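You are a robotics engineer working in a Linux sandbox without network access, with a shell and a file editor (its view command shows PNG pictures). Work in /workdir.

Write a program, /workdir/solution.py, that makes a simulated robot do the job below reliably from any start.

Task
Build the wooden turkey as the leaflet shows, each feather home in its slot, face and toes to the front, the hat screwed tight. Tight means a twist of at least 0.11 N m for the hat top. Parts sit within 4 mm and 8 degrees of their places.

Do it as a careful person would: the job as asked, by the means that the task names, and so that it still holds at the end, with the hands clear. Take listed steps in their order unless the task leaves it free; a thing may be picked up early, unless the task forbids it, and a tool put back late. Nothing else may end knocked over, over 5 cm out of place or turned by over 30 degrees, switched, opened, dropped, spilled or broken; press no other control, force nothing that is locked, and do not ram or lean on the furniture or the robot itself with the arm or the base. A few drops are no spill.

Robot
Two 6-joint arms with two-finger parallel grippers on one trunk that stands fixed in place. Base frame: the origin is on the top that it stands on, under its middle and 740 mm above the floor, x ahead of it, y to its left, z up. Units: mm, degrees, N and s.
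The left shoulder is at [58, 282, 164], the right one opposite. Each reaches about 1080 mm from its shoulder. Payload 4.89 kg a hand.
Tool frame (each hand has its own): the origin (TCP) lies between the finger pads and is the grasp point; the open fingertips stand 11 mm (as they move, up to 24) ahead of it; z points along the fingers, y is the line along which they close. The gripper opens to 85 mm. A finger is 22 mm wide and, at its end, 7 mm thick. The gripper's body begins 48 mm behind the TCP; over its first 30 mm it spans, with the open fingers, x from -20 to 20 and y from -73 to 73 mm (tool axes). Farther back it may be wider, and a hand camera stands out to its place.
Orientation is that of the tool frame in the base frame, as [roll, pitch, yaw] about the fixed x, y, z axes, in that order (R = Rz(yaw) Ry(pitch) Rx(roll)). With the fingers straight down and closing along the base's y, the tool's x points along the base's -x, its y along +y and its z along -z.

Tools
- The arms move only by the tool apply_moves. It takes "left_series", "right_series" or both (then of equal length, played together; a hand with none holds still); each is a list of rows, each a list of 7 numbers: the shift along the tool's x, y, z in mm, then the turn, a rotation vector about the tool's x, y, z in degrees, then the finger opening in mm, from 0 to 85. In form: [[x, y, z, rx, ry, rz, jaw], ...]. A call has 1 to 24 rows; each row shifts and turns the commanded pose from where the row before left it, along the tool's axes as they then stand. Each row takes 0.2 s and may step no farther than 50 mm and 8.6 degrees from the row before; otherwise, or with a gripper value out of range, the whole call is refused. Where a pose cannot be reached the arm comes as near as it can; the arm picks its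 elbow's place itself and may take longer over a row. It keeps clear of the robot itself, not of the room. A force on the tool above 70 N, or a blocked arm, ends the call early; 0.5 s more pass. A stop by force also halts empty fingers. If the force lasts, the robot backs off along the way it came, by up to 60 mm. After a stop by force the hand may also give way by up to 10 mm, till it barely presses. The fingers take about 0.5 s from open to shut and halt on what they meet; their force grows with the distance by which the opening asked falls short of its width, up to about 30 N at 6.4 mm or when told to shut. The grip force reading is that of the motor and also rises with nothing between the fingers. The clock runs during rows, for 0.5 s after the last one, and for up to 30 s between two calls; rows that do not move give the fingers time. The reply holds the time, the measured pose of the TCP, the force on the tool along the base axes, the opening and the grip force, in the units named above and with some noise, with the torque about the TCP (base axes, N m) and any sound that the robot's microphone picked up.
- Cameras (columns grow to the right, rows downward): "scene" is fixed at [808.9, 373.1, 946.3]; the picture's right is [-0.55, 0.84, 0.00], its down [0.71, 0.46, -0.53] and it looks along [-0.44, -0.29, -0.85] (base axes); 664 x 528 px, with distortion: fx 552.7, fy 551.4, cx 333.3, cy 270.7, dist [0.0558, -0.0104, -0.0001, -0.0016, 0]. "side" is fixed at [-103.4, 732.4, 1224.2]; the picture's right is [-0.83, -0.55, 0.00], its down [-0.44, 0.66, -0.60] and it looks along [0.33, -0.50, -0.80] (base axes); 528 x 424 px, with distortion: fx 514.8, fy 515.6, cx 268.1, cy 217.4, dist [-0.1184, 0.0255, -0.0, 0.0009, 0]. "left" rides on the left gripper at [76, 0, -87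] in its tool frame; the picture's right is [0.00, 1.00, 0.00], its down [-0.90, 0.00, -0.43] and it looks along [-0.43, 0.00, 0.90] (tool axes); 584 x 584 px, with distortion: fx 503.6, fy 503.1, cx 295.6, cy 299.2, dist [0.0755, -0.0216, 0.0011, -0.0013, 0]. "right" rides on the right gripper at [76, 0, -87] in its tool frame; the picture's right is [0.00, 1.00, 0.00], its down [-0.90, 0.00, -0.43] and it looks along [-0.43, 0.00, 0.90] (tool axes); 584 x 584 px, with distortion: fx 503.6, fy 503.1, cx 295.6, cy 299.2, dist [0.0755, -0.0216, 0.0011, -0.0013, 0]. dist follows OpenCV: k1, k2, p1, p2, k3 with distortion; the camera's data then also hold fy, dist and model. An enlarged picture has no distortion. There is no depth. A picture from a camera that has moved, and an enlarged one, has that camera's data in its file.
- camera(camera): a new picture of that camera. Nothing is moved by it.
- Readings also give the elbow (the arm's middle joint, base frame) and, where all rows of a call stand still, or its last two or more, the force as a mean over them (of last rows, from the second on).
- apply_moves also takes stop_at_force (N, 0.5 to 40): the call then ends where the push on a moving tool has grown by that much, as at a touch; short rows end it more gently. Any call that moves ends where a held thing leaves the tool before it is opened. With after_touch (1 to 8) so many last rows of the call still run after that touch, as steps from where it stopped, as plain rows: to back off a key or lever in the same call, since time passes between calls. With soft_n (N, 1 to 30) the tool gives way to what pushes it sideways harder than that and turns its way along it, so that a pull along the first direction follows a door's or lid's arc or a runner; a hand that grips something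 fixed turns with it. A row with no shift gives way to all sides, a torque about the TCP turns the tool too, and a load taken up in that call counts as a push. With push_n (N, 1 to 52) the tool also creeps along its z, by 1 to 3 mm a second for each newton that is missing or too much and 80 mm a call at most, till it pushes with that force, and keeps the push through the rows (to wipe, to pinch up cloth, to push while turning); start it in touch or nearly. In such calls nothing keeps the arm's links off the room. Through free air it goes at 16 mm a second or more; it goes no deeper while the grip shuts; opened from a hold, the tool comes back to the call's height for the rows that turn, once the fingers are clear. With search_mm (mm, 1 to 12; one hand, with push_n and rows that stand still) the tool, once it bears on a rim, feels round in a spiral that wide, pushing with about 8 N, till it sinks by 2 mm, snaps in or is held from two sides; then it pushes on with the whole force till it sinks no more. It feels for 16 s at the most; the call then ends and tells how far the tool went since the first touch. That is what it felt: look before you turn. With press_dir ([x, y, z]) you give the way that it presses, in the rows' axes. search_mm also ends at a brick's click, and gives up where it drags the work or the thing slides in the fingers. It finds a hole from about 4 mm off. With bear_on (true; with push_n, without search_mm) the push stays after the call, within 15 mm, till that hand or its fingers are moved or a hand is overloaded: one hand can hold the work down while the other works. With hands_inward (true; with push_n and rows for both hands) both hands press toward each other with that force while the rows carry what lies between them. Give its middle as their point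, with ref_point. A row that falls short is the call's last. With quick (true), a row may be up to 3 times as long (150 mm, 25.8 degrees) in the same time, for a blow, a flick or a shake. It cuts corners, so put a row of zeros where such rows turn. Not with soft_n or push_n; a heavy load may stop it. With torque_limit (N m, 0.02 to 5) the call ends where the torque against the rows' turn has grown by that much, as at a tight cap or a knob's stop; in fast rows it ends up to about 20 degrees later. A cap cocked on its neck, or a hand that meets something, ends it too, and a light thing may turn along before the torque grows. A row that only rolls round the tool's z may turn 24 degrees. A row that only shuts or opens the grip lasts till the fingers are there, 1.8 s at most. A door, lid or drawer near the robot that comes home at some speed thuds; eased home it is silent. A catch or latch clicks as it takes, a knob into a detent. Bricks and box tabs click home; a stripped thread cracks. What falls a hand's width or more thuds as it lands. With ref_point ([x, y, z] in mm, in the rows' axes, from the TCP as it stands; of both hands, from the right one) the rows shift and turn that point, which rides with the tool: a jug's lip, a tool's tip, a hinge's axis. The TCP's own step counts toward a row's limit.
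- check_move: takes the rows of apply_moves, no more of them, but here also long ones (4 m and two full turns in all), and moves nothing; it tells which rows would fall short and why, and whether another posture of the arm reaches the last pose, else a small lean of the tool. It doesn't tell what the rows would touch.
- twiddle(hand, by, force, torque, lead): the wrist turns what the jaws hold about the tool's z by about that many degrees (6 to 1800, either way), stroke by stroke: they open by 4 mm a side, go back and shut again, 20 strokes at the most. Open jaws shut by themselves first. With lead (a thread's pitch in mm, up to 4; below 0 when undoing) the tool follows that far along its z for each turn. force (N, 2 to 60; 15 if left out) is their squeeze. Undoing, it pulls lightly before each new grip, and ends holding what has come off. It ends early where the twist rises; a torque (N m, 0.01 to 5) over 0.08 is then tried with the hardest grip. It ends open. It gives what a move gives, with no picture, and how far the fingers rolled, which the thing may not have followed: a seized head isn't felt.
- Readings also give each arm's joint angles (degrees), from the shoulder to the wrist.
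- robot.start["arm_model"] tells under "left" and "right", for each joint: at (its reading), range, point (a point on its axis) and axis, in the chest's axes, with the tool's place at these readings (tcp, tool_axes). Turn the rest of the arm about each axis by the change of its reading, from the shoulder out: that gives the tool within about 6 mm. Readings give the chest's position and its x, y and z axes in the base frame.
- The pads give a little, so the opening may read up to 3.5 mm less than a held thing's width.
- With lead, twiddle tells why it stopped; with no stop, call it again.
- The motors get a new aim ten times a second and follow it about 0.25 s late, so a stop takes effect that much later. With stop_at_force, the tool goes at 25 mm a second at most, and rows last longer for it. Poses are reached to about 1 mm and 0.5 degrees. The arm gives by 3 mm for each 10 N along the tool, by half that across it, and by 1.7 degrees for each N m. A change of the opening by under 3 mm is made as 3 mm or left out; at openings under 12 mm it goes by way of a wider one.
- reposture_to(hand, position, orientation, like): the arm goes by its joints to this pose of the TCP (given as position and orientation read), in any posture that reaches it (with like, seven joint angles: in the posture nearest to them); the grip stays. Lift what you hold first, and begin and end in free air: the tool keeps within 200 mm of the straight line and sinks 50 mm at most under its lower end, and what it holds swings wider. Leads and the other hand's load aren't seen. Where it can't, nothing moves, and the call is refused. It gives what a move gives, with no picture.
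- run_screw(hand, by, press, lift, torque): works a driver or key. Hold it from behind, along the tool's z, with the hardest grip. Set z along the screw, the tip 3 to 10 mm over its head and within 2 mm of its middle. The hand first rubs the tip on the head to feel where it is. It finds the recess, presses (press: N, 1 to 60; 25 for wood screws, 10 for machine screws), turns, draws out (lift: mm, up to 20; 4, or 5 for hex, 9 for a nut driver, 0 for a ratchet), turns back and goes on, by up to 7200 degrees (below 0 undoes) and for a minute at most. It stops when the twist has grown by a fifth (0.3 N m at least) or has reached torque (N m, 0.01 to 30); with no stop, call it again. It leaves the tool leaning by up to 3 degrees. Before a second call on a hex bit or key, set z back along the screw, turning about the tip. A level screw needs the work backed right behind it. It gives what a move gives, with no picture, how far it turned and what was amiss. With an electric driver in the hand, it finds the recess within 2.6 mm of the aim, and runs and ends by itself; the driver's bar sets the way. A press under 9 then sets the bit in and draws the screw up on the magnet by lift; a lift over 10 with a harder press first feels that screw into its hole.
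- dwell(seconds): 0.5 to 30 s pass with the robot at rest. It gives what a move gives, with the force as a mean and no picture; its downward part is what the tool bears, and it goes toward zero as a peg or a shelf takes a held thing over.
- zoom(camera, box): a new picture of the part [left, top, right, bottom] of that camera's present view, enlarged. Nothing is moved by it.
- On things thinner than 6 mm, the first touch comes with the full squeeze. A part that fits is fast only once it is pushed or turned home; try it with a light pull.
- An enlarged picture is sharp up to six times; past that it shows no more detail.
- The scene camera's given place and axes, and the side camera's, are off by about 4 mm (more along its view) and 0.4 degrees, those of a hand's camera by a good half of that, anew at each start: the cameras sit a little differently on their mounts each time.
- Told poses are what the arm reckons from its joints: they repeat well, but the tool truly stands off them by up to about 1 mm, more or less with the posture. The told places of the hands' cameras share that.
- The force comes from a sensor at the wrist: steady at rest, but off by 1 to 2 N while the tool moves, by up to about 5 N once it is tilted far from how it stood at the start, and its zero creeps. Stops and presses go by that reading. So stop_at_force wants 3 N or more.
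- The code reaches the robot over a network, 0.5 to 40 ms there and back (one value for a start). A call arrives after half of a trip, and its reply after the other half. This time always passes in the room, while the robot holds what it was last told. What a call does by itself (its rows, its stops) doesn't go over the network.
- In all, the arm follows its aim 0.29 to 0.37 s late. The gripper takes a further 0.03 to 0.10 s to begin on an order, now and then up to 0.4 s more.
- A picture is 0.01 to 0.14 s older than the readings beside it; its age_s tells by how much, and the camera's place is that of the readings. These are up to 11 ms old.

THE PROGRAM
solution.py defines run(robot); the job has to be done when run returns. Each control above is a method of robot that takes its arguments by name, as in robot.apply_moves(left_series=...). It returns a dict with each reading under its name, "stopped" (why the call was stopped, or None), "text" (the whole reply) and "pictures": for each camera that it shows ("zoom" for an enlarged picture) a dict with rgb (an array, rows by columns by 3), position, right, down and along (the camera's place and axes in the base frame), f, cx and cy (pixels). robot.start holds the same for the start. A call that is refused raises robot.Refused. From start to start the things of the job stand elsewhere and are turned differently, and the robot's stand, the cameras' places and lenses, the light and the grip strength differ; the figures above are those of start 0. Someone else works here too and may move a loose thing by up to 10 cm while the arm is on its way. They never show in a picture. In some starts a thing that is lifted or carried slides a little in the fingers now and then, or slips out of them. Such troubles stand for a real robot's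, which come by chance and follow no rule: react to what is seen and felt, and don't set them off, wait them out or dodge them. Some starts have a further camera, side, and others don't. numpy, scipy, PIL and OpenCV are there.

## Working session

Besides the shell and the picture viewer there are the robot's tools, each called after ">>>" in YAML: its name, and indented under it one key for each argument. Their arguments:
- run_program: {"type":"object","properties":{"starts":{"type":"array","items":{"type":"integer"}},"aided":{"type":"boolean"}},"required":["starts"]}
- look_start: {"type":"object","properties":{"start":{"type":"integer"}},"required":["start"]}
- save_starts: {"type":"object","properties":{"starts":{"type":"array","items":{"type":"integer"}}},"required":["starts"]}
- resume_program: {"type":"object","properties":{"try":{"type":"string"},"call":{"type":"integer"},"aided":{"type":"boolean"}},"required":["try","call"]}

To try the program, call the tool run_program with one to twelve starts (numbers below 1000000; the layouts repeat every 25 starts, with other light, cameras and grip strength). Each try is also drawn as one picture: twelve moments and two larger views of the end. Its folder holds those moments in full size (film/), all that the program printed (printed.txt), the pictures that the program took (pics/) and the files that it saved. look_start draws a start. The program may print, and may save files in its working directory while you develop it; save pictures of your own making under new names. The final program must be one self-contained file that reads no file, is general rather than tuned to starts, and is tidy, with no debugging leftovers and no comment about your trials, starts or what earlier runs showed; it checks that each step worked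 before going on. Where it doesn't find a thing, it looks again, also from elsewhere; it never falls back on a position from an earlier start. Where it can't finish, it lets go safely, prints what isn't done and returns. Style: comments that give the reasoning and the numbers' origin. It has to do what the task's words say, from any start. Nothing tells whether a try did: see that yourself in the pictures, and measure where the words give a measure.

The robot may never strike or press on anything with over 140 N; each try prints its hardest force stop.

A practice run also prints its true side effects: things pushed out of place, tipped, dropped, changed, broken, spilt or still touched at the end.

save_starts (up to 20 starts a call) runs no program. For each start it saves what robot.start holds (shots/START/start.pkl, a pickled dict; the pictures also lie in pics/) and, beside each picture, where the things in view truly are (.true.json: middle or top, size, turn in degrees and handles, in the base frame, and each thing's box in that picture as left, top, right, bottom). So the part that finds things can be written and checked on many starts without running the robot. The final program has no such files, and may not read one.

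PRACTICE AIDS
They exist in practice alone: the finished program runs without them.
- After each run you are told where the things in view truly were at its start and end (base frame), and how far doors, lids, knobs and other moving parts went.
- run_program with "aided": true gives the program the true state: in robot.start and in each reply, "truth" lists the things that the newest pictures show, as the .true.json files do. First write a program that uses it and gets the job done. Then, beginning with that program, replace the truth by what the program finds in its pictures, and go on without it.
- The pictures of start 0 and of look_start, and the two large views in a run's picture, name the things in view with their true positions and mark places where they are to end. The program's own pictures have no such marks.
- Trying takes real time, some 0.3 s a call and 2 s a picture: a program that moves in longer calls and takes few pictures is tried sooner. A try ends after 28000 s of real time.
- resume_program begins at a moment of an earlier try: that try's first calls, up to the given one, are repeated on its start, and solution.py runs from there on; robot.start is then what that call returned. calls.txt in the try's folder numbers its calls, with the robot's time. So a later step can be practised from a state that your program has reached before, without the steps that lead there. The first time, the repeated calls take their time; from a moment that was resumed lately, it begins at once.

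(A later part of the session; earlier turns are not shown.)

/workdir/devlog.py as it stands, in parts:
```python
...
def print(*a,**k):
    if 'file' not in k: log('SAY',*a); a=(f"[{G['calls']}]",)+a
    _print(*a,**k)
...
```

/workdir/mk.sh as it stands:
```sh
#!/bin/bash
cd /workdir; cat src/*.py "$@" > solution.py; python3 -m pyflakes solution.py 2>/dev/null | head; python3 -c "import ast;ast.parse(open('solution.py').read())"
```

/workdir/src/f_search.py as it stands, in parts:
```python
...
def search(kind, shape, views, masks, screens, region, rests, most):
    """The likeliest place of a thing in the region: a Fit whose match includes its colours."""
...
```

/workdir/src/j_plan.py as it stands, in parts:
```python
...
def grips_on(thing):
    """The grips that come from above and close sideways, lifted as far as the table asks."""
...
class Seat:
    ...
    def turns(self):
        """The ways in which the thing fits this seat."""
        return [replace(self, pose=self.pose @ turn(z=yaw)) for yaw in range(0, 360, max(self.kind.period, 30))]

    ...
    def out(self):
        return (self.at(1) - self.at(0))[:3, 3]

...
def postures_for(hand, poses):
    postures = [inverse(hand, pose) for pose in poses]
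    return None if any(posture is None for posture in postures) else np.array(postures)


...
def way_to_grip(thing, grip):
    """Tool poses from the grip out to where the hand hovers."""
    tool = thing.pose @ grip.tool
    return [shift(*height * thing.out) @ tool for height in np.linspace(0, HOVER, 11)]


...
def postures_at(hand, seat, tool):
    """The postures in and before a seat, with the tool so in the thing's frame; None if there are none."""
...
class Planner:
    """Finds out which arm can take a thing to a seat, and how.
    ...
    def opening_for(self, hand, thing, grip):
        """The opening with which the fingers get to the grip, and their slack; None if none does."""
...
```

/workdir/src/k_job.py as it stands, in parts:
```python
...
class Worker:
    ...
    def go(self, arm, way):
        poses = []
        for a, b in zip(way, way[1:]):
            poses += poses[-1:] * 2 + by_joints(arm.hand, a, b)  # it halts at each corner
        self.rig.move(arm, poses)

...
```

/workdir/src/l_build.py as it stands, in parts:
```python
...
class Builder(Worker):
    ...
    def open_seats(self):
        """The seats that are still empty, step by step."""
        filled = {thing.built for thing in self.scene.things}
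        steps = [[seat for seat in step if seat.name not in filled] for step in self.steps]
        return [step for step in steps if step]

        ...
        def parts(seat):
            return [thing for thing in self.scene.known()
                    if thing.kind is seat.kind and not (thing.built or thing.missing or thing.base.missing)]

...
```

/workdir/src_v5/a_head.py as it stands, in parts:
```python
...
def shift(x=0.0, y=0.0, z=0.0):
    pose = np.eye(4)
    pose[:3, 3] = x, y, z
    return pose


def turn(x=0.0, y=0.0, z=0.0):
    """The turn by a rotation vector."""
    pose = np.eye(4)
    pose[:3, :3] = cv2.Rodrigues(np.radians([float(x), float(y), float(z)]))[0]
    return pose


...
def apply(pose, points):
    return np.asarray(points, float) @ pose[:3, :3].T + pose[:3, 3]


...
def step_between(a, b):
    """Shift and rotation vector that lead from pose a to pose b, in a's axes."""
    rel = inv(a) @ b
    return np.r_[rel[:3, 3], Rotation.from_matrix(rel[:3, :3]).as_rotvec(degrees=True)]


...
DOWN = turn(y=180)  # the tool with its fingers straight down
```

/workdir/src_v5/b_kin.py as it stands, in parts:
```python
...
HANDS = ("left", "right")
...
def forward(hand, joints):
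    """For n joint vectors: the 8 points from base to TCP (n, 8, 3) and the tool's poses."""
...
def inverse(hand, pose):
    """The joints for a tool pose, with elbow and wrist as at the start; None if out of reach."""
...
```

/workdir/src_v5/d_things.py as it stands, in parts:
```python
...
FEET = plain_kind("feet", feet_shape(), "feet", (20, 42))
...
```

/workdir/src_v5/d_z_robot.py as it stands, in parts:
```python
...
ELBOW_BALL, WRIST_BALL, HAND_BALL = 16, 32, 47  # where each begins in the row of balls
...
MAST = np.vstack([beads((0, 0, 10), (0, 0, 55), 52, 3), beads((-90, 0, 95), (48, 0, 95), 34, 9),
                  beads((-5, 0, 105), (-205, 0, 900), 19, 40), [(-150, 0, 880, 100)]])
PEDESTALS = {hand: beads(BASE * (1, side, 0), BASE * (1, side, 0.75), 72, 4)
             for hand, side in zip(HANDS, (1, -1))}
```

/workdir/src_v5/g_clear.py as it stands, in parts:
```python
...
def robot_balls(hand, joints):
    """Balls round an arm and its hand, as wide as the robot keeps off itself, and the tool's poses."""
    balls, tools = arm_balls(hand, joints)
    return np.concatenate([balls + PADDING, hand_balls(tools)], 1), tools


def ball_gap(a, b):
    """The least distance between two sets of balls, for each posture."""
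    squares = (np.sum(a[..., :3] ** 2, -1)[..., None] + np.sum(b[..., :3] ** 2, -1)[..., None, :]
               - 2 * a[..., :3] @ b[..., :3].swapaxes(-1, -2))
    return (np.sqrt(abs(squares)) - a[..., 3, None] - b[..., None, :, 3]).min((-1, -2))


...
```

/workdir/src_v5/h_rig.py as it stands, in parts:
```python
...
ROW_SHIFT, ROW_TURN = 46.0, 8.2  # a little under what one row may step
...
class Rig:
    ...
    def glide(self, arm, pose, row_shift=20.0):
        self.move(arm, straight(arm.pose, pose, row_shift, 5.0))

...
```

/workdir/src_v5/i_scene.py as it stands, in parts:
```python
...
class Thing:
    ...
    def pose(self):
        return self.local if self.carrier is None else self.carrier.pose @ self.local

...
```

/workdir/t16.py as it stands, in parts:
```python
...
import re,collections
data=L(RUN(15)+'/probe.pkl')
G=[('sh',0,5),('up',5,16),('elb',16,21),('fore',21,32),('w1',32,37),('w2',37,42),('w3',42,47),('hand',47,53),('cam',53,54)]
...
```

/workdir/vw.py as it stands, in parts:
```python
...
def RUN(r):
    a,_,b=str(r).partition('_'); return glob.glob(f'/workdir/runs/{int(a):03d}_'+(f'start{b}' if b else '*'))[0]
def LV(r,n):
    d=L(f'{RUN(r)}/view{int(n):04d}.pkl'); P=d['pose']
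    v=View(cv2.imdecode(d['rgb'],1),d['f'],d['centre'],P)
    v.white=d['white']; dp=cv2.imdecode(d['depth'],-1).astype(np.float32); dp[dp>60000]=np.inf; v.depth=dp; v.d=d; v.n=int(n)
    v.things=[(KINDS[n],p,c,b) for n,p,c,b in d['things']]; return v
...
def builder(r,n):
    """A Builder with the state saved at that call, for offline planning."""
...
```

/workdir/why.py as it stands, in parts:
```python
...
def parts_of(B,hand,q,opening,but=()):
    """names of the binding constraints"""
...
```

```bash
cd /workdir && cat src/d_z_robot.py | sed -n 1,134p; cat why.py; cat vw.py | head -40
```

```text
# ---------------------------------------------------------------- the robot's own bulk

def finger_reach(opening):
    """How far the fingertips stand ahead of the TCP: they swing on links 57.5 mm long."""
    return math.sqrt(57.5 ** 2 - (opening / 2 - 5.5) ** 2) - 33


def pad_solids(opening):
    tip = finger_reach(opening)
    half = [(6 + 5 * math.cos(a), tip - 5 + 5 * math.sin(a)) for a in np.radians([0, 30, 60, 90])]
    outline = mirrored(half + [(11, tip - 37.4)])
    return [slab(outline, 1, (side * opening / 2, side * (opening / 2 + 6.5))) for side in (-1, 1)]


def pads_shape(opening):
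    """The pads as the hand's own camera sees them, with the seams of their 1.5 mm of rubber."""
    seams = [(block((11,), (side * (opening / 2 + 1.5),), finger_reach(opening) - np.array([5, 37.4])), X)
             for side in (-1, 1)]
    return Shape(pad_solids(opening), seams, 0.7)


def link(a, b, radius):
    """The outline of a bar between two pins."""
    return np.vstack([ring(radius, 0, 8)[:, :2] + pin for pin in (a, b)])


FINGER_SOLIDS = 12  # so many of the gripper's solids are its fingers; they come first


@lru_cache(None)
def gripper_solids(opening):
    """The gripper in the tool frame; the linkage was measured in pictures of one hand by the other."""
    pad, tip = opening / 2, finger_reach(opening)
    swing = math.radians(40) - math.asin((pad - 5.5) / 57.5)
    crank = np.array([30.6, -83.5]) + 31.7 * np.array([math.cos(swing - 0.12), math.sin(swing - 0.12)])
    knuckle, heel = (pad + 7.5, tip - 44.5), (pad + 25.5, tip - 51)
    finger = [([(pad + 6, tip - 6), (pad + 10.5, tip - 6), (pad + 13.5, tip - 12), (pad + 14, tip - 44),
                (pad + 2, tip - 44)], 7.5),
              (link(knuckle, heel, 6.2), 13.5), (link(knuckle, (13.2, -77.5), 6), 19),
              (link(heel, crank, 6.2), 13.5), (link(crank, (30.6, -83.5), 7), 13.5)]
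    solids = pad_solids(opening) + [slab(np.multiply(outline, (side, 1)), 0, (-half, half))
                                    for outline, half in finger for side in (-1, 1)]
    palm = np.vstack([block((-19, 19), (-15, 15), (-48, -48)), block((-20, 20), (-37, 37), (-78, -78))])
    housing = np.vstack([block((-20, 20), (-37, 37), (-78, -78)), lathed([(40, -96), (40, -150)], 12)])
    camera = apply(shift(*CAMERA_AT) @ turn(y=-CAMERA_LEAN), block((-16, 16), (-16, 16), (-32, 1)))
    return solids + [palm, housing, camera, block((30, 82), (-12, 12), (-128, -104)),
                     block((-59, -30), (-18, 18), (-129, -84))]


def surface_points(solids, pitch):
    """Points over the faces of convex solids, about one in each cell of a grid with that pitch."""
    points = []
    for solid in solids:
        for a, b, c in solid[ConvexHull(solid).simplices]:
            count = math.ceil(max(np.linalg.norm([a - b, b - c, c - a], axis=1)) / pitch * 1.5)
            i, j = np.tril_indices(count + 1)
            points.append(a + np.outer(i / count, b - a) + np.outer(j / count, c - b))
    points = np.vstack(solids + points)  # the corners come first, so they are kept
    return points[np.unique(np.floor(points / pitch), axis=0, return_index=True)[1]]


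LUMP = 24
NO_LUMPS = np.zeros((0, LUMP, 3))


def lumped(points):
    """The points in compact groups of equal size, which can be ruled out as a whole: (groups, LUMP, 3)."""
    if len(points) <= LUMP:
        return np.resize(points, (1, LUMP, 3))
    points = points[np.argsort(points[:, np.ptp(points, axis=0).argmax()])]
    half = LUMP * math.ceil(len(points) / LUMP / 2)
    return np.vstack([lumped(points[:half]), lumped(points[half:])])


@lru_cache(None)
def gripper_lumps(opening, pitch):
    """The gripper's surface: the fingers at that pitch, and the rest more coarsely."""
    solids = gripper_solids(opening)
    return np.vstack([lumped(surface_points(solids[:FINGER_SOLIDS], pitch)),
                      lumped(surface_points(solids[FINGER_SOLIDS:], max(pitch, 8)))])


@lru_cache(None)
def pinch_lumps(width):
    """The shut gripper with the space between its fingers."""
    between = block((-11, 11), (-width / 2, width / 2), (-48, finger_reach(width) - 5))
    return np.vstack([gripper_lumps(width, 4), lumped(surface_points([between], 3))])


def with_radii(middles, radii):
    """Balls as (x, y, z, radius)."""
    return np.concatenate([middles, np.broadcast_to(radii, middles.shape[:-1])[..., None]], -1)


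def beads(a, b, radius, count):
    """Balls in a row from a to b, for any number of postures."""
    share = np.arange(count)[:, None] / (count - 1)
    return with_radii(np.asarray(a)[..., None, :] * (1 - share) + np.asarray(b)[..., None, :] * share, radius)


def arm_balls(hand, joints):
    """Balls that hold the arm from its shoulder to its flange, (n, balls, 4), and the tool's poses."""
    points, tools = forward(hand, joints)
    base, shoulder, elbow, inner_elbow, wrist_1, wrist_2, wrist_3, tcp = points.transpose(1, 0, 2)
    side, down, ahead = unit(shoulder - base), unit(wrist_3 - wrist_2), tools[:, :3, 2]
    return np.concatenate([
        beads(base, shoulder + 18 * side, 66, 5), beads(shoulder, elbow, 54, 12)[:, 1:],
        beads(elbow + 18 * side, inner_elbow, 63, 5), beads(inner_elbow, wrist_1, 45, 12)[:, 1:],
        beads(wrist_1 - 22 * side, wrist_2, 45, 5), beads(wrist_2 - 25 * down, wrist_3, 45, 5),
        beads(wrist_3 - 25 * ahead, tcp - 135 * ahead, 45, 5)], 1), tools


ELBOW_BALL, WRIST_BALL, HAND_BALL = 16, 32, 47  # where each begins in the row of balls
# By check_move's answers, the robot keeps this far off itself, and farther off its shoulders and elbows.
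SELF_MARGIN = 5.0
PADDING = np.outer([12] * 5 + [8] * 8 + [25] * 8 + [0] * 26, [0, 0, 0, 1])
# Things are kept 5 mm off the links. The forearm's end bulges out to 72 mm from the wrist's axis.
BULGE = np.outer([5] * 31 + [27] + [5] * 15, [0, 0, 0, 1])


def hand_balls(tools):
    """Balls that hold the open gripper and its camera, for keeping off the robot itself."""
    local = np.array([(0, 0, -100, 58), (0, 40, -55, 42), (0, -40, -55, 42), (0, 40, -5, 26),
                      (0, -40, -5, 26), (0, 0, 0, 28), (80, 0, -103, 30)], float)
    return with_radii(placed(tools, local[:, :3]), local[:, 3])


# The mast between the arms with its foot, clamp and head, and the arms' pedestals.
MAST = np.vstack([beads((0, 0, 10), (0, 0, 55), 52, 3), beads((-90, 0, 95), (48, 0, 95), 34, 9),
                  beads((-5, 0, 105), (-205, 0, 900), 19, 40), [(-150, 0, 880, 100)]])
PEDESTALS = {hand: beads(BASE * (1, side, 0), BASE * (1, side, 0.75), 72, 4)
             for hand, side in zip(HANDS, (1, -1))}
from vw import *
def parts_of(B,hand,q,opening,but=()):
    """names of the binding constraints"""
    q=np.atleast_2d(q); out={}
    balls,tools=robot_balls(hand,q)
    out['mast']=ball_gap(balls,MAST)[0]-SELF_MARGIN
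    out['opedestal']=ball_gap(balls,PEDESTALS[other(hand)])[0]-SELF_MARGIN
    out['pedestal']=ball_gap(balls[:,WRIST_BALL-5:],PEDESTALS[hand])[0]-SELF_MARGIN
    out['upper']=ball_gap(balls[:,WRIST_BALL+5:],balls[:,:ELBOW_BALL])[0]-SELF_MARGIN
    out['fore']=ball_gap(balls[:,HAND_BALL:],balls[:,ELBOW_BALL:WRIST_BALL])[0]-SELF_MARGIN
    out['ahead']=wrist_ahead(q)[0]-LEAST_AHEAD
    links=(balls[:,:HAND_BALL]-PADDING+BULGE)[0]; L=apply(tools[0],gripper_lumps(opening,4).reshape(-1,3))
    out['table']=min(L[:,2].min(),(links[:,2]-links[:,3]).min())
    for name,(s,p) in [('chairs',CHAIRS)]+[(t.kind.name,(t.kind.bulk or t.kind.shape,t.pose)) for t in B.scene.known(but)]:
        d=s.distance(apply(inv(p),L)); k=d.argmin()
        a=(s.distance(apply(inv(p),links[:,:3]))-links[:,3]).min()
        if d.min()<3: out[name+str(gripper_lumps(opening,4).reshape(-1,3)[k].round().astype(int).tolist())]=d.min()
        if a<3: out['arm:'+name]=a
    return {k:round(float(v)) for k,v in out.items() if v<3}
def why_seat(B,seat,maxcost=99):
    for hand in HANDS:
        for g in grips_of(seat.kind):
          if g.cost<maxcost:
            for s in seat.turns()[:1] if seat.kind in FEATHERS else seat.turns():
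                poses=[s.at(h)@g.tool for h in (s.spare,s.entry+STAND_OFF)]
                if poses[0][2,2]>-0.15: continue
                q=[inverse(hand,p) for p in poses]
                tilt=math.degrees(math.acos(-g.tool[2,2]))
                print(hand,f'w{g.width} cost {g.cost:.1f} tilt {tilt:.0f} z',poses[0][:3,2],'x',poses[0][:3,0],[None if a is None else parts_of(B,hand,a,round(g.width+6)) for a in q])
if __name__=='__main__':
    B=builder(sys.argv[1],sys.argv[2])
    for t in B.scene.loose: print(t.kind.name,t.pose[:2,3].round(),round(yaw_of(t.pose)),end='; ')
    seat=B.open_seats()[0][0]; print(seat.name,seat.at(0)[:3,3],seat.out)
    why_seat(B,seat,float(sys.argv[3]) if len(sys.argv)>3 else 2.5)
from dv import *
m=use(*'abcdefghijkl'); globals().update({k:v for k,v in vars(m).items() if not k.startswith('__')})
np.set_printoptions(precision=2,suppress=True,linewidth=160)
KINDS={k.name:k for k in (STAND,LONG_RACK,SHORT_RACK,LEAFLET,COLOUR_CARD,FEET,BODY,WINGS,COLLAR,HEAD,BRIM,HAT,*FEATHERS)}
def RUN(r):
    a,_,b=str(r).partition('_'); return glob.glob(f'/workdir/runs/{int(a):03d}_'+(f'start{b}' if b else '*'))[0]
def LV(r,n):
    d=L(f'{RUN(r)}/view{int(n):04d}.pkl'); P=d['pose']
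    v=View(cv2.imdecode(d['rgb'],1),d['f'],d['centre'],P)
    v.white=d['white']; dp=cv2.imdecode(d['depth'],-1).astype(np.float32); dp[dp>60000]=np.inf; v.depth=dp; v.d=d; v.n=int(n)
    v.things=[(KINDS[n],p,c,b) for n,p,c,b in d['things']]; return v
def nums(r): return sorted(int(f[-8:-4]) for f in glob.glob(RUN(r)+'/view*.pkl'))
def overlay(v,S=1,on=True):
    it=[(k.shape,p) for k,p,c,b in v.things]
    im=draw(m,v,it if on else [],S,it); im=np.ascontiguousarray(im); cv2.putText(im,str(v.n),(4,22),0,0.7,(255,0,0),2); return im
class FakeRobot:
    class Refused(Exception): pass
def builder(r,n):
    """A Builder with the state saved at that call, for offline planning."""
    s=n if isinstance(n,dict) else L(f'{RUN(r)}/state{int(n):04d}.pkl'); rb=FakeRobot(); st={'pictures':{}}
    for h in HANDS:
        a=s['arms'][h]; P=a.get('pose',a.get('aim')); q=a.get('joints'); q=inverse(h,P) if q is None else q
        C=P@(a['mount'] if 'mount' in a else a['camera'][0])
        st.update({h+'_position':P[:3,3],h+'_orientation':Rotation.from_matrix(P[:3,:3]).as_euler('xyz',degrees=True),h+'_joint angles':np.insert(q,2,0),h+'_grip_width':a.get('width',a['load_width'] if a['load'] is not None else a['jaw']),h+'_contact_force':[0,0,0],h+'_torque':[0,0,0]})
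        st['pictures'][h]=dict(rgb=np.zeros((584,584,3)),f=503.6,cx=292,cy=292,position=C[:3,3],right=C[:3,0],down=C[:3,1],along=C[:3,2])
    rb.start=st; B=Builder(rb); T=B.scene.things; K={t.kind.name:t.kind for t in T}
    ref=lambda c: None if c is None else B.rig.arms[c] if isinstance(c,str) else T[c]
    for t,x in zip(T,s['things']): t.kind,t.local,t.carrier,t.built,t.missing=K[x[0]],x[1],ref(x[2]),x[3],x[4]
    for t,f in zip(T,s.get('fallen',())): t.fallen=f
    B.scene.region,B.surveys=s['region'],s['surveys']
    for a in B.arms:
        a.__dict__.update({k:v for k,v in s['arms'][a.hand].items() if k in('jaw','lens','load','load_width','tries','unsure','way_out')}); a.load=ref(a.load)
    return B
if __name__=='__main__':
    r=sys.argv[1]; ims=[overlay(LV(r,n.rstrip('-')),1,not n.endswith('-')) for n in sys.argv[2:]]
    n=len(ims); mont(ims,'v/a.png',n if n<4 else 3 if n<7 else 4,None if n<4 else 480 if n<7 else 380,1.0)
```

```bash
cd /workdir && cat > z1.py <<'EOF'
from why import *
for n in (330,342,354):
    s=LV('37_62',n).d['state']; B=builder('37_62',s); a=B.rig.arms['left']; r=B.rig.arms['right']
    balls,tools=robot_balls('left',a.joints); b=balls[0]
    def near(o):
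        d=np.linalg.norm(b[:,None,:3]-o[None,:,:3],axis=2)-b[:,None,3]-o[None,:,3]; i,j=np.unravel_index(d.argmin(),d.shape); return f'{d.min():.0f} ball {i} {b[i].round()} other {j} {o[j].round()}'
    print(n,a.joints,a.pose[:3,3],r.joints); print('  mast',near(MAST)); print('  ped',near(PEDESTALS['right'])); print('  idle',near(r.balls))
B=builder('37_62',325); pl=Planner(B.scene,B.arms); th=B.scene.parts[FEET]; seat=B.open_seats()[0][0]
for g in grips_on(th):
    for h in HANDS:
        q=postures_for(h,way_to_grip(th,g)[::10])
        if q is not None and g.cost<8:
            o=pl.opening_for(h,th,g)
            print(h,f'{g.cost:.1f}',g.width,o,[postures_at(h,s,g.tool) is not None for s in seat.turns()],parts_of(B,h,q[0],76,[th]))
EOF
python3 z1.py | cut -c1-200
```

```text
330 [ 67.8  41.1  79.5 114.6  76.2  66. ] [ 143.8 -292.3   40.2] [ 51.  -24.7  74.8  90.   91.    0.7]
  mast 49 ball 16 [ 21. 102. 484.  88.] other 29 [-92.   0. 452.  19.]
  ped 17 ball 49 [ 157. -333.   94.   42.] other 2 [  60. -420.   82.   72.]
  idle 14 ball 53 [  93. -292.  161.   30.] other 1 [  30. -395.  164.   78.]
342 [  67.9   41.    79.1  114.    76.3 -113.8] [ 143.1 -293.1   43. ] [ 49.5 -24.9  74.9  89.7  89.6  -0.1]
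  mast 49 ball 16 [ 20. 103. 485.  88.] other 29 [-92.   0. 452.  19.]
  ped 16 ball 48 [ 157. -334.   97.   42.] other 2 [  60. -420.   82.   72.]
  idle 26 ball 48 [ 157. -334.   97.   42.] other 0 [  60. -420.  164.   78.]
354 [ 67.8  40.9  79.6 114.5  76.2  65.7] [ 143.2 -292.2   41.7] [ 50.2 -25.   75.   90.1  90.2   0.2]
  mast 50 ball 16 [ 21. 103. 485.  88.] other 29 [-92.   0. 452.  19.]
  ped 17 ball 49 [ 157. -332.   95.   42.] other 2 [  60. -420.   82.   72.]
  idle 14 ball 53 [  93. -291.  162.   30.] other 1 [  30. -395.  164.   78.]
left 4.1 56.5 None [False] {'mast': -27, 'opedestal': -28, 'table': -20}
left 2.3 56.5 None [True] {'mast': -13, 'opedestal': -24}
left 1.0 56.5 None [True] {'mast': 3, 'opedestal': -20}
left 0.3 56.5 None [True] {'opedestal': -12}
left 0.0 56.5 None [True] {'opedestal': -1}
left 0.3 56.5 (76, np.float64(11.217545179269536)) [True] {}
left 1.0 56.5 None [True] {'arm:long green feather': -7, 'arm:long yellow feather': -2}
right 1.0 56.5 None [True] {'upper': -47}
left 2.3 56.5 None [True] {'arm:long green feather': -4, 'arm:long yellow feather': -3}
right 2.3 56.5 None [True] {'upper': -10}
left 4.1 56.5 None [True] {'arm:stand': -9, 'arm:long orange feather': -14, 'arm:long red feather': -22, 'arm:long yellow feather': -10}
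right 4.1 56.5 None [True] {'arm:long red feather': -22}
left 4.1 56.5 None [True] {'table': -20, 'arm:stand': -9, 'arm:long orange feather': -14, 'arm:long red feather': -22, 'arm:long yellow feather': -10}
left 2.3 56.5 None [True] {'arm:long green feather': -4, 'arm:long yellow feather': -3}
left 1.0 56.5 None [True] {'arm:long green feather': -7, 'arm:long yellow feather': -2}
left 0.3 56.5 (76, np.float64(11.217545179269763)) [True] {}
left 0.0 56.5 None [True] {'opedestal': -1}
left 0.3 56.5 None [True] {'opedestal': -12}
left 1.0 56.5 None [True] {'mast': 3, 'opedestal': -20}
left 2.3 56.5 None [True] {'mast': -13, 'opedestal': -24}
left 4.1 56.5 None [False] {'mast': -27, 'opedestal': -28}
left 4.0 55 None [True] {'mast': -34, 'opedestal': -29}
left 3.3 55 None [True] {'mast': 0, 'opedestal': -24}
left 3.0 55 None [True] {'opedestal': -13}
left 3.3 55 (75, np.float64(3.6505293309869415)) [True] {}
left 4.0 55 (75, np.float64(16.934926974793903)) [True] {}
right 4.0 55 (75, np.float64(16.934926974794166)) [True] {}
left 5.3 55 None [True] {'mast': -21}
right 5.3 55 (75, np.float64(16.084402027769)) [True] {}
left 7.1 55 None [True] {'mast': 0, 'table': -16, 'arm:long rack': 0, 'body[-14, -54, -77]': -10}
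right 7.1 55 None [True] {'body[-14, -54, -77]': -10}
left 7.1 55 None [True] {'mast': 0, 'table': -20, 'arm:long rack': 0, 'body[14, 54, -77]': -10}
right 7.1 55 None [True] {'table': -20, 'body[14, 54, -77]': -10}
left 5.3 55 None [True] {'mast': -21}
right 5.3 55 (75, np.float64(16.08440202776935)) [True] {}
left 4.0 55 (75, np.float64(17.604799955871883)) [True] {}
right 4.0 55 (75, np.float64(17.60479995587211)) [True] {}
left 3.3 55 (75, np.float64(17.469589308065963)) [True] {}
left 3.0 55 (75, np.float64(14.069755453862456)) [True] {}
left 3.3 55 None [True] {'mast': 0, 'opedestal': -5}
left 4.0 55 None [True] {'mast': -34, 'opedestal': -26}
```

```bash
cd /workdir && grep -l check_move *.py; cat > probe.py <<'EOF'

def run(robot):
    B=Builder(robot); rig=B.rig; L,R=rig.arms['left'],rig.arms['right']
    for arm in B.arms: rig.glide(arm, shift(z=450 - arm.pose[2, 3]) @ arm.pose, ROW_SHIFT)
    B.go(R,[R.joints,np.array([0,-5,55,90,90,0.]),np.array([-50,-5,55,90,90,0.])])
    B.go(L,[L.joints,inverse('left',shift(300,-150,400)@DOWN)])
    r=np.random.default_rng(0); out=[]
    while len(out)<500:
        P=shift(r.uniform(-20,260),r.uniform(-420,-100),r.uniform(20,130))@turn(z=r.uniform(0,360))@turn(y=r.uniform(0,45))@turn(z=r.uniform(0,360))@DOWN
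        q=inverse('left',P); q2=inverse('left',shift(60,40,150)@P)
        if q is None or q2 is None: continue
        b=robot_balls('left',q)[0]
        g=min(ball_gap(b,MAST)[0],ball_gap(b,PEDESTALS['right'])[0],ball_gap(b,R.balls)[0])
        if not -10<g<55: continue
        poses=[forward('left',a[None])[1][0] for a in np.linspace(L.joints,q2,4)[1:]]+[P]
        rows=[[*map(float,step_between(a,b)),85.] for a,b in zip([L.pose]+poses,poses)]
        try: t=robot.check_move(left_series=rows)['text']
        except robot.Refused as e: t='REFUSED '+str(e)
        out.append((P,q,R.joints,t))
    pickle.dump(out,open('probe.pkl','wb')); print(out[0][3],out[1][3])
EOF
./mk.sh devlog.py probe.py
```

```text
solution.py
t34.py
x3.py
x5.py
```

>>> run_program:
  starts: [0]

```text
start 0: the program ran to its end; ended at 22 s after 504 calls; force stops 0; side effects: none; picture: runs/038_start0/film.png
truly, at the start (base frame, mm): turkey stand middle [245.0, 82.0, 81.0], turned -91.0 degrees; red feather middle [308.0, 331.0, 75.0], turned -107.0 degrees; orange feather middle [356.0, 492.0, 75.0], turned -107.0 degrees; yellow feather middle [393.0, 393.0, 75.0], turned -107.0 degrees; green feather middle [324.0, 385.0, 75.0], turned -107.0 degrees; yellow feather middle [377.0, 340.0, 75.0], turned -107.0 degrees; orange feather middle [340.0, 439.0, 75.0], turned -107.0 degrees; red feather middle [410.0, 447.0, 75.0], turned -107.0 degrees; purple feather middle [377.0, -163.0, 51.0], turned -62.0 degrees; cream feather middle [309.0, -172.0, 51.0], turned -62.0 degrees; blue feather middle [354.0, -121.0, 51.0], turned -62.0 degrees; blue feather middle [286.0, -130.0, 51.0], turned -62.0 degrees; cream feather middle [399.0, -206.0, 51.0], turned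 -62.0 degrees; purple feather middle [331.0, -214.0, 51.0], turned -62.0 degrees; orange feet middle [152.0, 276.0, 5.0], turned -6.0 degrees; turkey body middle [36.0, -280.0, 28.0], turned -138.0 degrees
truly, at the end (base frame, mm): turkey stand middle [245.0, 82.0, 81.0], turned -91.0 degrees; red feather middle [308.0, 331.0, 75.0], turned -107.0 degrees; orange feather middle [356.0, 492.0, 75.0], turned -107.0 degrees; yellow feather middle [393.0, 393.0, 75.0], turned -107.0 degrees; green feather middle [324.0, 385.0, 75.0], turned -107.0 degrees; yellow feather middle [377.0, 340.0, 75.0], turned -107.0 degrees; orange feather middle [340.0, 439.0, 75.0], turned -107.0 degrees; red feather middle [410.0, 447.0, 75.0], turned -107.0 degrees; purple feather middle [377.0, -163.0, 51.0], turned -62.0 degrees; cream feather middle [309.0, -172.0, 51.0], turned -62.0 degrees; blue feather middle [354.0, -121.0, 51.0], turned -62.0 degrees; blue feather middle [286.0, -130.0, 51.0], turned -62.0 degrees; cream feather middle [399.0, -206.0, 51.0], turned -62.0 degrees; purple feather middle [331.0, -214.0, 51.0], turned -62.0 degrees; orange feet middle [152.0, 276.0, 5.0], turned -6.0 degrees; turkey body middle [36.0, -280.0, 28.0], turned -138.0 degrees
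[4] every row is in reach every row is in reach
```

```bash
cd /workdir && cat > z2.py <<'EOF'
from why import *
import re
D=L(RUN('38')+'/probe.pkl'); rows=[]
from collections import Counter
print(Counter(re.sub(r'[\d.]+ (mm|deg)','N',t)[:130] for *_,t in D).most_common(8))
for P,q,qr,t in D:
    b=robot_balls('left',q)[0][0]; rb=robot_balls('right',qr)[0][0]
    gs=[ball_gap(b[:HAND_BALL],MAST),ball_gap(b[HAND_BALL:],MAST),ball_gap(b[:HAND_BALL],PEDESTALS['right']),ball_gap(b[HAND_BALL:],PEDESTALS['right']),ball_gap(b[:HAND_BALL],rb),ball_gap(b[HAND_BALL:],rb)]
    ok='every row' in t
    if ok or not re.search(r'row [123]\b',t): rows.append((ok,gs,P,q,t))
print(len(rows),sum(r[0] for r in rows))
for ok,gs,P,q,t in sorted(rows,key=lambda r:-min(r[1])):
    if not ok and min(gs)>5: print(np.round(gs),P[:3,3].round(),P[:3,2].round(1),re.sub(r'.*?row 4','',t,1)[:70])
for k in range(6):
    v=np.array([(r[1][k],r[0]) for r in rows if np.argmin(r[1])==k])
    if len(v): print(k,[(lo,int(((v[:,0]>=lo)&(v[:,0]<lo+10)&(v[:,1]==1)).sum()),int(((v[:,0]>=lo)&(v[:,0]<lo+10)).sum())) for lo in range(-10,55,10)])
EOF
python3 z2.py | cut -c1-220 | head -70
```

```text
[('every row is in reach', 301), ('left hand would fall short: row 1, 2, 3, 4 (row 1: the arm would meet the other arm; short by N and Nrees; another posture of the ', 72), ('left hand would fall short: row 2, 3, 4 (row 
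327 301
[ 63.  92. 112.  63.  36.  16.] [  74. -205.   59.] [-0. -0. -1.]  (row 4: the arm would meet the other arm; short by 134.0 mm and 0.0 d
[122. 149. 175. 139.  19.   7.] [ 177. -191.  127.] [-0.  0. -1.]  (row 4: the arm would meet the other arm; short by 14.0 mm and 0.0 de
0 [(-10, 6, 10), (0, 12, 13), (10, 9, 9), (20, 14, 14), (30, 8, 8), (40, 4, 4), (50, 3, 3)]
1 [(-10, 4, 4), (0, 7, 7), (10, 7, 7), (20, 10, 10), (30, 21, 21), (40, 7, 7), (50, 4, 4)]
4 [(-10, 2, 3), (0, 4, 4), (10, 4, 4), (20, 6, 6), (30, 2, 2), (40, 1, 1), (50, 0, 0)]
5 [(-10, 19, 29), (0, 34, 43), (10, 30, 31), (20, 29, 29), (30, 24, 24), (40, 18, 18), (50, 12, 12)]/workdir/z2.py:13: DeprecationWarning: 'count' is passed as positional argument
  if not ok and min(gs)>5: print(np.round(gs),P[:3,3].round(),P[:3,2].round(1),re.sub(r'.*?row 4','',t,1)[:70])
```

```bash
cd /workdir && cat rs.sh; cat > probe.py <<'EOF'

def run(robot):
    B=Builder(robot); rig=B.rig; L,R=rig.arms['left'],rig.arms['right']
    r=np.random.default_rng(0); out=[]
    while len(out)<400:
        P=shift(r.uniform(20,220),r.uniform(-400,-180),r.uniform(15,90))@turn(z=r.uniform(0,360))@turn(y=r.uniform(0,35))@turn(z=r.uniform(0,360))@DOWN
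        q=inverse('left',P); q2=inverse('left',shift(40,30,60)@P)
        if q is None or q2 is None or abs(q[5]-L.joints[5])>100: continue
        b=robot_balls('left',q)[0]
        g=min(ball_gap(b,MAST)[0],ball_gap(b,PEDESTALS['right'])[0],ball_gap(b,R.balls)[0])
        if not -5<g<45: continue
        poses=[shift(40,30,60)@L.pose,shift(40,30,60)@P,P]
        rows=[[*map(float,step_between(a,b)),85.] for a,b in zip([L.pose]+poses,poses)]
        try: t=robot.check_move(left_series=rows)['text']
        except robot.Refused as e: t='REFUSED '+str(e)
        out.append((P,q,R.joints,t))
    pickle.dump(out,open('probe.pkl','wb')); print(out[0][3],out[1][3])
EOF
./rs.sh 37_62 325 probe.py; ls runs/037_start62/state03*
```

```text
#!/bin/bash
# rs.sh RUN[_S] CALL [extras]: solution that resumes from the state saved at that call
cd /workdir; r=$1; case $r in *_*) d=$(printf %03d ${r%_*})_start${r#*_};; *) d=$(printf %03d $r)_*;; esac
f=$(ls runs/$d/state$(printf %04d $2).pkl) || exit 1
python3 -c "print('RESUME=($2,%r)'%open('$f','rb').read())" > /tmp/resume.py; shift; shift; ./mk.sh /tmp/resume.py devlog.py "$@"
runs/037_start62/state0306.pkl
runs/037_start62/state0325.pkl
runs/037_start62/state0331.pkl
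runs/037_start62/state0343.pkl
runs/037_start62/state0355.pkl
runs/037_start62/state0367.pkl
runs/037_start62/state0380.pkl
runs/037_start62/state0392.pkl
```

>>> resume_program:
  try: "037_start62"
  call: 330

```text
start 62: the program ran to its end; ended at 442 s after 402 calls; force stops 0; side effects: none; picture: runs/039_start62/film.png
truly, at the start (base frame, mm): turkey stand middle [399.0, -123.0, 81.0], turned 89.0 degrees; red feather middle [309.0, 93.0, 75.0], turned -124.0 degrees; orange feather middle [404.0, 231.0, 75.0], turned -124.0 degrees; yellow feather middle [410.0, 126.0, 75.0], turned -124.0 degrees; green feather middle [341.0, 139.0, 75.0], turned -124.0 degrees; yellow feather middle [378.0, 80.0, 75.0], turned -124.0 degrees; orange feather middle [373.0, 185.0, 75.0], turned -124.0 degrees; red feather middle [441.0, 172.0, 75.0], turned -124.0 degrees; purple feather middle [391.0, -437.0, 51.0], turned -80.0 degrees; cream feather middle [324.0, -425.0, 51.0], turned -80.0 degrees; blue feather middle [383.0, -390.0, 51.0], turned -80.0 degrees; blue feather middle [315.0, -378.0, 51.0], turned -80.0 degrees; cream feather middle [400.0, -485.0, 51.0], turned -80.0 degrees; purple feather middle [332.0, -472.0, 51.0], turned -80.0 degrees; orange feet middle [139.0, -294.0, 5.0], turned -1.0 degrees; turkey body middle [200.0, -190.0, 28.0], turned -161.0 degrees
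truly, at the end (base frame, mm): turkey stand middle [397.0, -124.0, 81.0], turned 89.0 degrees; red feather middle [332.0, -217.0, 87.0], turned 89.0 degrees; orange feather middle [334.0, -54.0, 113.0], turned -91.0 degrees; yellow feather middle [333.0, -86.0, 129.0], turned -91.0 degrees; green feather middle [334.0, -123.0, 136.0], turned -91.0 degrees; yellow feather middle [333.0, -160.0, 129.0], turned -91.0 degrees; orange feather middle [332.0, -192.0, 113.0], turned -91.0 degrees; red feather middle [335.0, -28.0, 87.0], turned -91.0 degrees; purple feather middle [369.0, -189.0, 84.0], turned 89.0 degrees; cream feather middle [371.0, -81.0, 102.0], turned 89.0 degrees; blue feather middle [370.0, -138.0, 111.0], turned -91.0 degrees; blue feather middle [370.0, -108.0, 111.0], turned -91.0 degrees; cream feather middle [369.0, -166.0, 102.0], turned -91.0 degrees; purple feather middle [371.0, -58.0, 84.0], turned 89.0 degrees; orange feet middle [139.0, -294.0, 5.0], turned -1.0 degrees; turkey body middle [200.0, -190.0, 28.0], turned -161.0 degrees
[325] left hand would fall short: row 3 (row 3: the arm would meet the robot's body; short by 9.0 mm and 0.0 degrees; no clear posture reaches the last pose from here; it does with the tool turned by [2.0, 13.0, -7.0] degrees about the base axes) left hand would fall short: row 3 (row 3: the arm would meet the robot's body; short by 5.0 mm and 0.0 degrees; no clear posture reaches the last pose from here; it does with the tool turned by [-5.0, 29.0, -7.0] degrees about the base axes)
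```

```bash
cd /workdir && cat > z2.py <<'EOF'
from why import *
import re
D=L(RUN('39')+'/probe.pkl'); rows=[]
from collections import Counter
print(Counter(re.sub(r'[\d.]+ (mm|deg)','N',t)[:90] for *_,t in D).most_common(5))
for P,q,qr,t in D:
    b=robot_balls('left',q)[0][0]; rb=robot_balls('right',qr)[0][0]
    gs=[ball_gap(b[:HAND_BALL],MAST),ball_gap(b[HAND_BALL:],MAST),ball_gap(b[:HAND_BALL],PEDESTALS['right']),ball_gap(b[HAND_BALL:],PEDESTALS['right']),ball_gap(b[:HAND_BALL],rb),ball_gap(b[HAND_BALL:],rb)]
    ok='every row' in t
    if ok or not re.search(r'row [12]\b',t): rows.append((ok,gs,P,q,t))
print(len(rows),sum(r[0] for r in rows))
k=0
for ok,gs,P,q,t in sorted(rows,key=lambda r:-min(r[1])):
    if not ok and min(gs)>5 and k<25: k+=1; print(np.round(gs),P[:3,3].round(),P[:3,2].round(1),q[:3].round(),t[62:105])
for k in range(6):
    v=np.array([(r[1][k],r[0]) for r in rows if np.argmin(r[1])==k])
    if len(v): print(k,[(lo,int(((v[:,0]>=lo)&(v[:,0]<lo+10)&(v[:,1]==1)).sum()),int(((v[:,0]>=lo)&(v[:,0]<lo+10)).sum())) for lo in range(-10,55,10)])
EOF
python3 z2.py | cut -c1-220 | head -70
```

```text
[('every row is in reach', 360), ("left hand would fall short: row 3 (row 3: the arm would meet the robot's body; short by N ", 28), ('left hand would fall short: row 3 (row 3: the arm would meet the other arm; short by 
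400 360
[ 34. 193.  53.  16.  44.  36.] [ 174. -292.   23.] [-0.   0.1 -1. ] [70. 44. 77.] he robot's body; short by 5.0 mm and 0.0 de
[ 54. 303.  89.  15.  81.  31.] [ 187. -390.   41.] [-0.5 -0.1 -0.8] [63. 56. 54.] he robot's body; short by 20.0 mm and 0.0 d
[ 59. 246.  85.  14.  72.  21.] [ 164. -321.   53.] [-0.5 -0.  -0.9] [64. 46. 71.] he robot's body; short by 10.0 mm and 0.0 d
[ 34. 354.  92.  11.  81.  19.] [ 199. -387.   53.] [-0.5  0.2 -0.9] [65. 70. 21.] he robot's body; short by 6.0 mm and 0.0 de
[ 45. 278.  64.  11.  48.  15.] [ 185. -359.   54.] [-0.1 -0.2 -1. ] [67. 43. 78.] he robot's body; short by 7.0 mm and 0.0 de
[ 23. 195.  39.  10.  25.  22.] [ 189. -306.   36.] [ 0.2  0.  -1. ] [73. 44. 77.] he robot's body; short by 11.0 mm and 0.0 d
[ 45. 143.  46.  11.  33.   7.] [  80. -307.   17.] [-0.3 -0.3 -0.9] [71. 39. 94.] he robot's body; short by 5.0 mm and 0.0 de
[ 43. 153.  63.   6.  43.  14.] [ 157. -306.   47.] [ 0.3 -0.4 -0.9] [75. 38. 98.] he robot's body; short by 10.0 mm and 0.0 d
[ 37. 207.  57.   6.  49.  26.] [ 198. -350.   24.] [ 0.1 -0.3 -0.9] [69. 44. 87.] he robot's body; short by 18.0 mm and 0.0 d
0 [(-10, 2, 7), (0, 6, 6), (10, 13, 13), (20, 15, 15), (30, 20, 20), (40, 11, 11), (50, 0, 0)]
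1 [(-10, 0, 0), (0, 0, 0), (10, 0, 0), (20, 2, 2), (30, 1, 1), (40, 0, 0), (50, 0, 0)]
3 [(-10, 3, 10), (0, 12, 16), (10, 15, 21), (20, 16, 16), (30, 10, 10), (40, 8, 8), (50, 0, 0)]
4 [(-10, 1, 3), (0, 7, 7), (10, 2, 2), (20, 1, 1), (30, 1, 1), (40, 0, 0), (50, 0, 0)]
5 [(-10, 6, 18), (0, 47, 51), (10, 53, 53), (20, 48, 48), (30, 44, 44), (40, 16, 16), (50, 0, 0)]
```

```bash
cd /workdir && cat >> z2.py <<'EOF'
print()
out=[]
for ok,gs,P,q,t in rows:
    if gs[3]<28 and (ok or 'body' in t) and gs[0]>5:
        b=robot_balls('left',q)[0][0][HAND_BALL:]; d=np.linalg.norm(b[:,:2]-(60,-420),axis=1)-b[:,3]; i=d.argmin(); v=b[i,:2]-(60,-420)
        out.append((gs[3],ok,i,b[i,2],math.degrees(math.atan2(v[1],v[0])),P[2,3],np.hypot(*(P[:2,3]-(60,-420))),np.hypot(*(apply(P,[0,0,-60])[:2]-(60,-420)))))
for o in sorted(out): print('gap %.0f ok %d ball %d z %.0f az %.0f tcpz %.0f  r0 %.0f r60 %.0f'%o)
EOF
python3 z2.py | sed -n '/^$/,$p' | awk '$2>-3 && $2<22' | head -70
```

```text
gap -2 ok 1 ball 6 z 129 az 39 tcpz 42  r0 162 r60 161
gap -2 ok 0 ball 2 z 80 az 2 tcpz 25  r0 141 r60 140
gap -2 ok 0 ball 2 z 72 az 68 tcpz 25  r0 154 r60 145
gap -1 ok 0 ball 2 z 63 az 60 tcpz 16  r0 159 r60 149
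gap -1 ok 0 ball 2 z 89 az 31 tcpz 33  r0 151 r60 150
gap -1 ok 1 ball 2 z 108 az 40 tcpz 60  r0 159 r60 151
gap -0 ok 0 ball 1 z 88 az 33 tcpz 34  r0 142 r60 141
gap 3 ok 0 ball 2 z 87 az 39 tcpz 29  r0 153 r60 154
gap 3 ok 1 ball 2 z 126 az 7 tcpz 74  r0 158 r60 154
gap 4 ok 1 ball 6 z 127 az 20 tcpz 21  r0 176 r60 178
gap 4 ok 0 ball 4 z 79 az 23 tcpz 70  r0 134 r60 155
gap 4 ok 1 ball 2 z 112 az 38 tcpz 73  r0 157 r60 150
gap 5 ok 1 ball 6 z 123 az 48 tcpz 21  r0 178 r60 169
gap 5 ok 0 ball 2 z 100 az 78 tcpz 33  r0 133 r60 147
gap 5 ok 1 ball 6 z 127 az 60 tcpz 17  r0 173 r60 180
gap 5 ok 1 ball 1 z 122 az 66 tcpz 54  r0 113 r60 136
gap 6 ok 0 ball 2 z 81 az 34 tcpz 24  r0 154 r60 160
gap 6 ok 1 ball 2 z 125 az 3 tcpz 74  r0 149 r60 155
gap 6 ok 1 ball 2 z 108 az 42 tcpz 63  r0 170 r60 156
gap 6 ok 0 ball 2 z 98 az 64 tcpz 47  r0 149 r60 158
gap 7 ok 0 ball 1 z 137 az 50 tcpz 73  r0 139 r60 150
gap 7 ok 0 ball 2 z 77 az 96 tcpz 25  r0 141 r60 150
gap 7 ok 1 ball 2 z 102 az 71 tcpz 48  r0 144 r60 149
gap 7 ok 1 ball 2 z 120 az 27 tcpz 66  r0 162 r60 161
gap 8 ok 1 ball 2 z 149 az -0 tcpz 89  r0 143 r60 149
gap 8 ok 1 ball 1 z 87 az 24 tcpz 45  r0 160 r60 159
gap 8 ok 1 ball 2 z 132 az 42 tcpz 80  r0 166 r60 161
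gap 9 ok 1 ball 2 z 151 az 10 tcpz 88  r0 146 r60 159
gap 9 ok 1 ball 2 z 94 az 86 tcpz 33  r0 138 r60 151
gap 10 ok 1 ball 2 z 122 az 34 tcpz 81  r0 177 r60 161
gap 10 ok 1 ball 2 z 87 az 22 tcpz 37  r0 169 r60 161
gap 10 ok 1 ball 6 z 208 az 48 tcpz 85  r0 123 r60 142
gap 10 ok 0 ball 2 z 82 az 46 tcpz 36  r0 172 r60 162
gap 10 ok 1 ball 2 z 110 az 34 tcpz 52  r0 154 r60 162
gap 10 ok 1 ball 6 z 104 az 73 tcpz 21  r0 210 r60 195
gap 11 ok 1 ball 6 z 94 az 82 tcpz 23  r0 221 r60 200
gap 11 ok 0 ball 1 z 110 az 41 tcpz 54  r0 140 r60 153
gap 11 ok 1 ball 1 z 135 az 23 tcpz 81  r0 159 r60 158
gap 11 ok 0 ball 2 z 80 az 91 tcpz 17  r0 115 r60 135
gap 11 ok 0 ball 3 z 75 az 12 tcpz 53  r0 143 r60 169
gap 11 ok 1 ball 2 z 138 az 51 tcpz 80  r0 159 r60 164
gap 12 ok 1 ball 6 z 161 az 15 tcpz 42  r0 160 r60 174
gap 12 ok 1 ball 0 z 111 az 72 tcpz 15  r0 155 r60 146
gap 12 ok 1 ball 6 z 134 az 23 tcpz 20  r0 168 r60 180
gap 12 ok 0 ball 2 z 78 az 95 tcpz 23  r0 155 r60 158
gap 13 ok 1 ball 2 z 101 az 89 tcpz 39  r0 141 r60 143
gap 13 ok 1 ball 6 z 145 az -17 tcpz 30  r0 134 r60 154
gap 14 ok 0 ball 4 z 66 az 35 tcpz 53  r0 144 r60 166
gap 14 ok 1 ball 2 z 65 az 69 tcpz 21  r0 172 r60 158
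gap 14 ok 1 ball 0 z 163 az 52 tcpz 64  r0 134 r60 139
gap 15 ok 1 ball 1 z 124 az 28 tcpz 67  r0 159 r60 164
gap 15 ok 1 ball 2 z 112 az 28 tcpz 74  r0 166 r60 163
gap 15 ok 0 ball 4 z 60 az -1 tcpz 41  r0 131 r60 163
gap 15 ok 1 ball 2 z 126 az 75 tcpz 68  r0 158 r60 160
gap 15 ok 1 ball 6 z 108 az 52 tcpz 23  r0 210 r60 196
gap 15 ok 1 ball 3 z 98 az 32 tcpz 84  r0 131 r60 161
gap 15 ok 1 ball 1 z 109 az 34 tcpz 58  r0 163 r60 159
gap 15 ok 1 ball 2 z 104 az 84 tcpz 46  r0 156 r60 167
gap 15 ok 1 ball 4 z 39 az 93 tcpz 17  r0 128 r60 154
gap 16 ok 0 ball 2 z 76 az 48 tcpz 23  r0 172 r60 169
gap 16 ok 1 ball 6 z 150 az 45 tcpz 79  r0 204 r60 193
gap 16 ok 1 ball 2 z 74 az 20 tcpz 22  r0 164 r60 164
gap 17 ok 1 ball 2 z 76 az 48 tcpz 16  r0 159 r60 163
gap 17 ok 1 ball 6 z 161 az 68 tcpz 54  r0 188 r60 191
gap 17 ok 1 ball 4 z 94 az 67 tcpz 70  r0 138 r60 162
gap 18 ok 1 ball 6 z 140 az 44 tcpz 24  r0 179 r60 178
gap 18 ok 1 ball 2 z 110 az 39 tcpz 54  r0 170 r60 171
gap 18 ok 1 ball 2 z 95 az 71 tcpz 46  r0 170 r60 163
gap 18 ok 1 ball 2 z 76 az 24 tcpz 17  r0 160 r60 172
gap 18 ok 1 ball 6 z 104 az 22 tcpz 20  r0 178 r60 173
```

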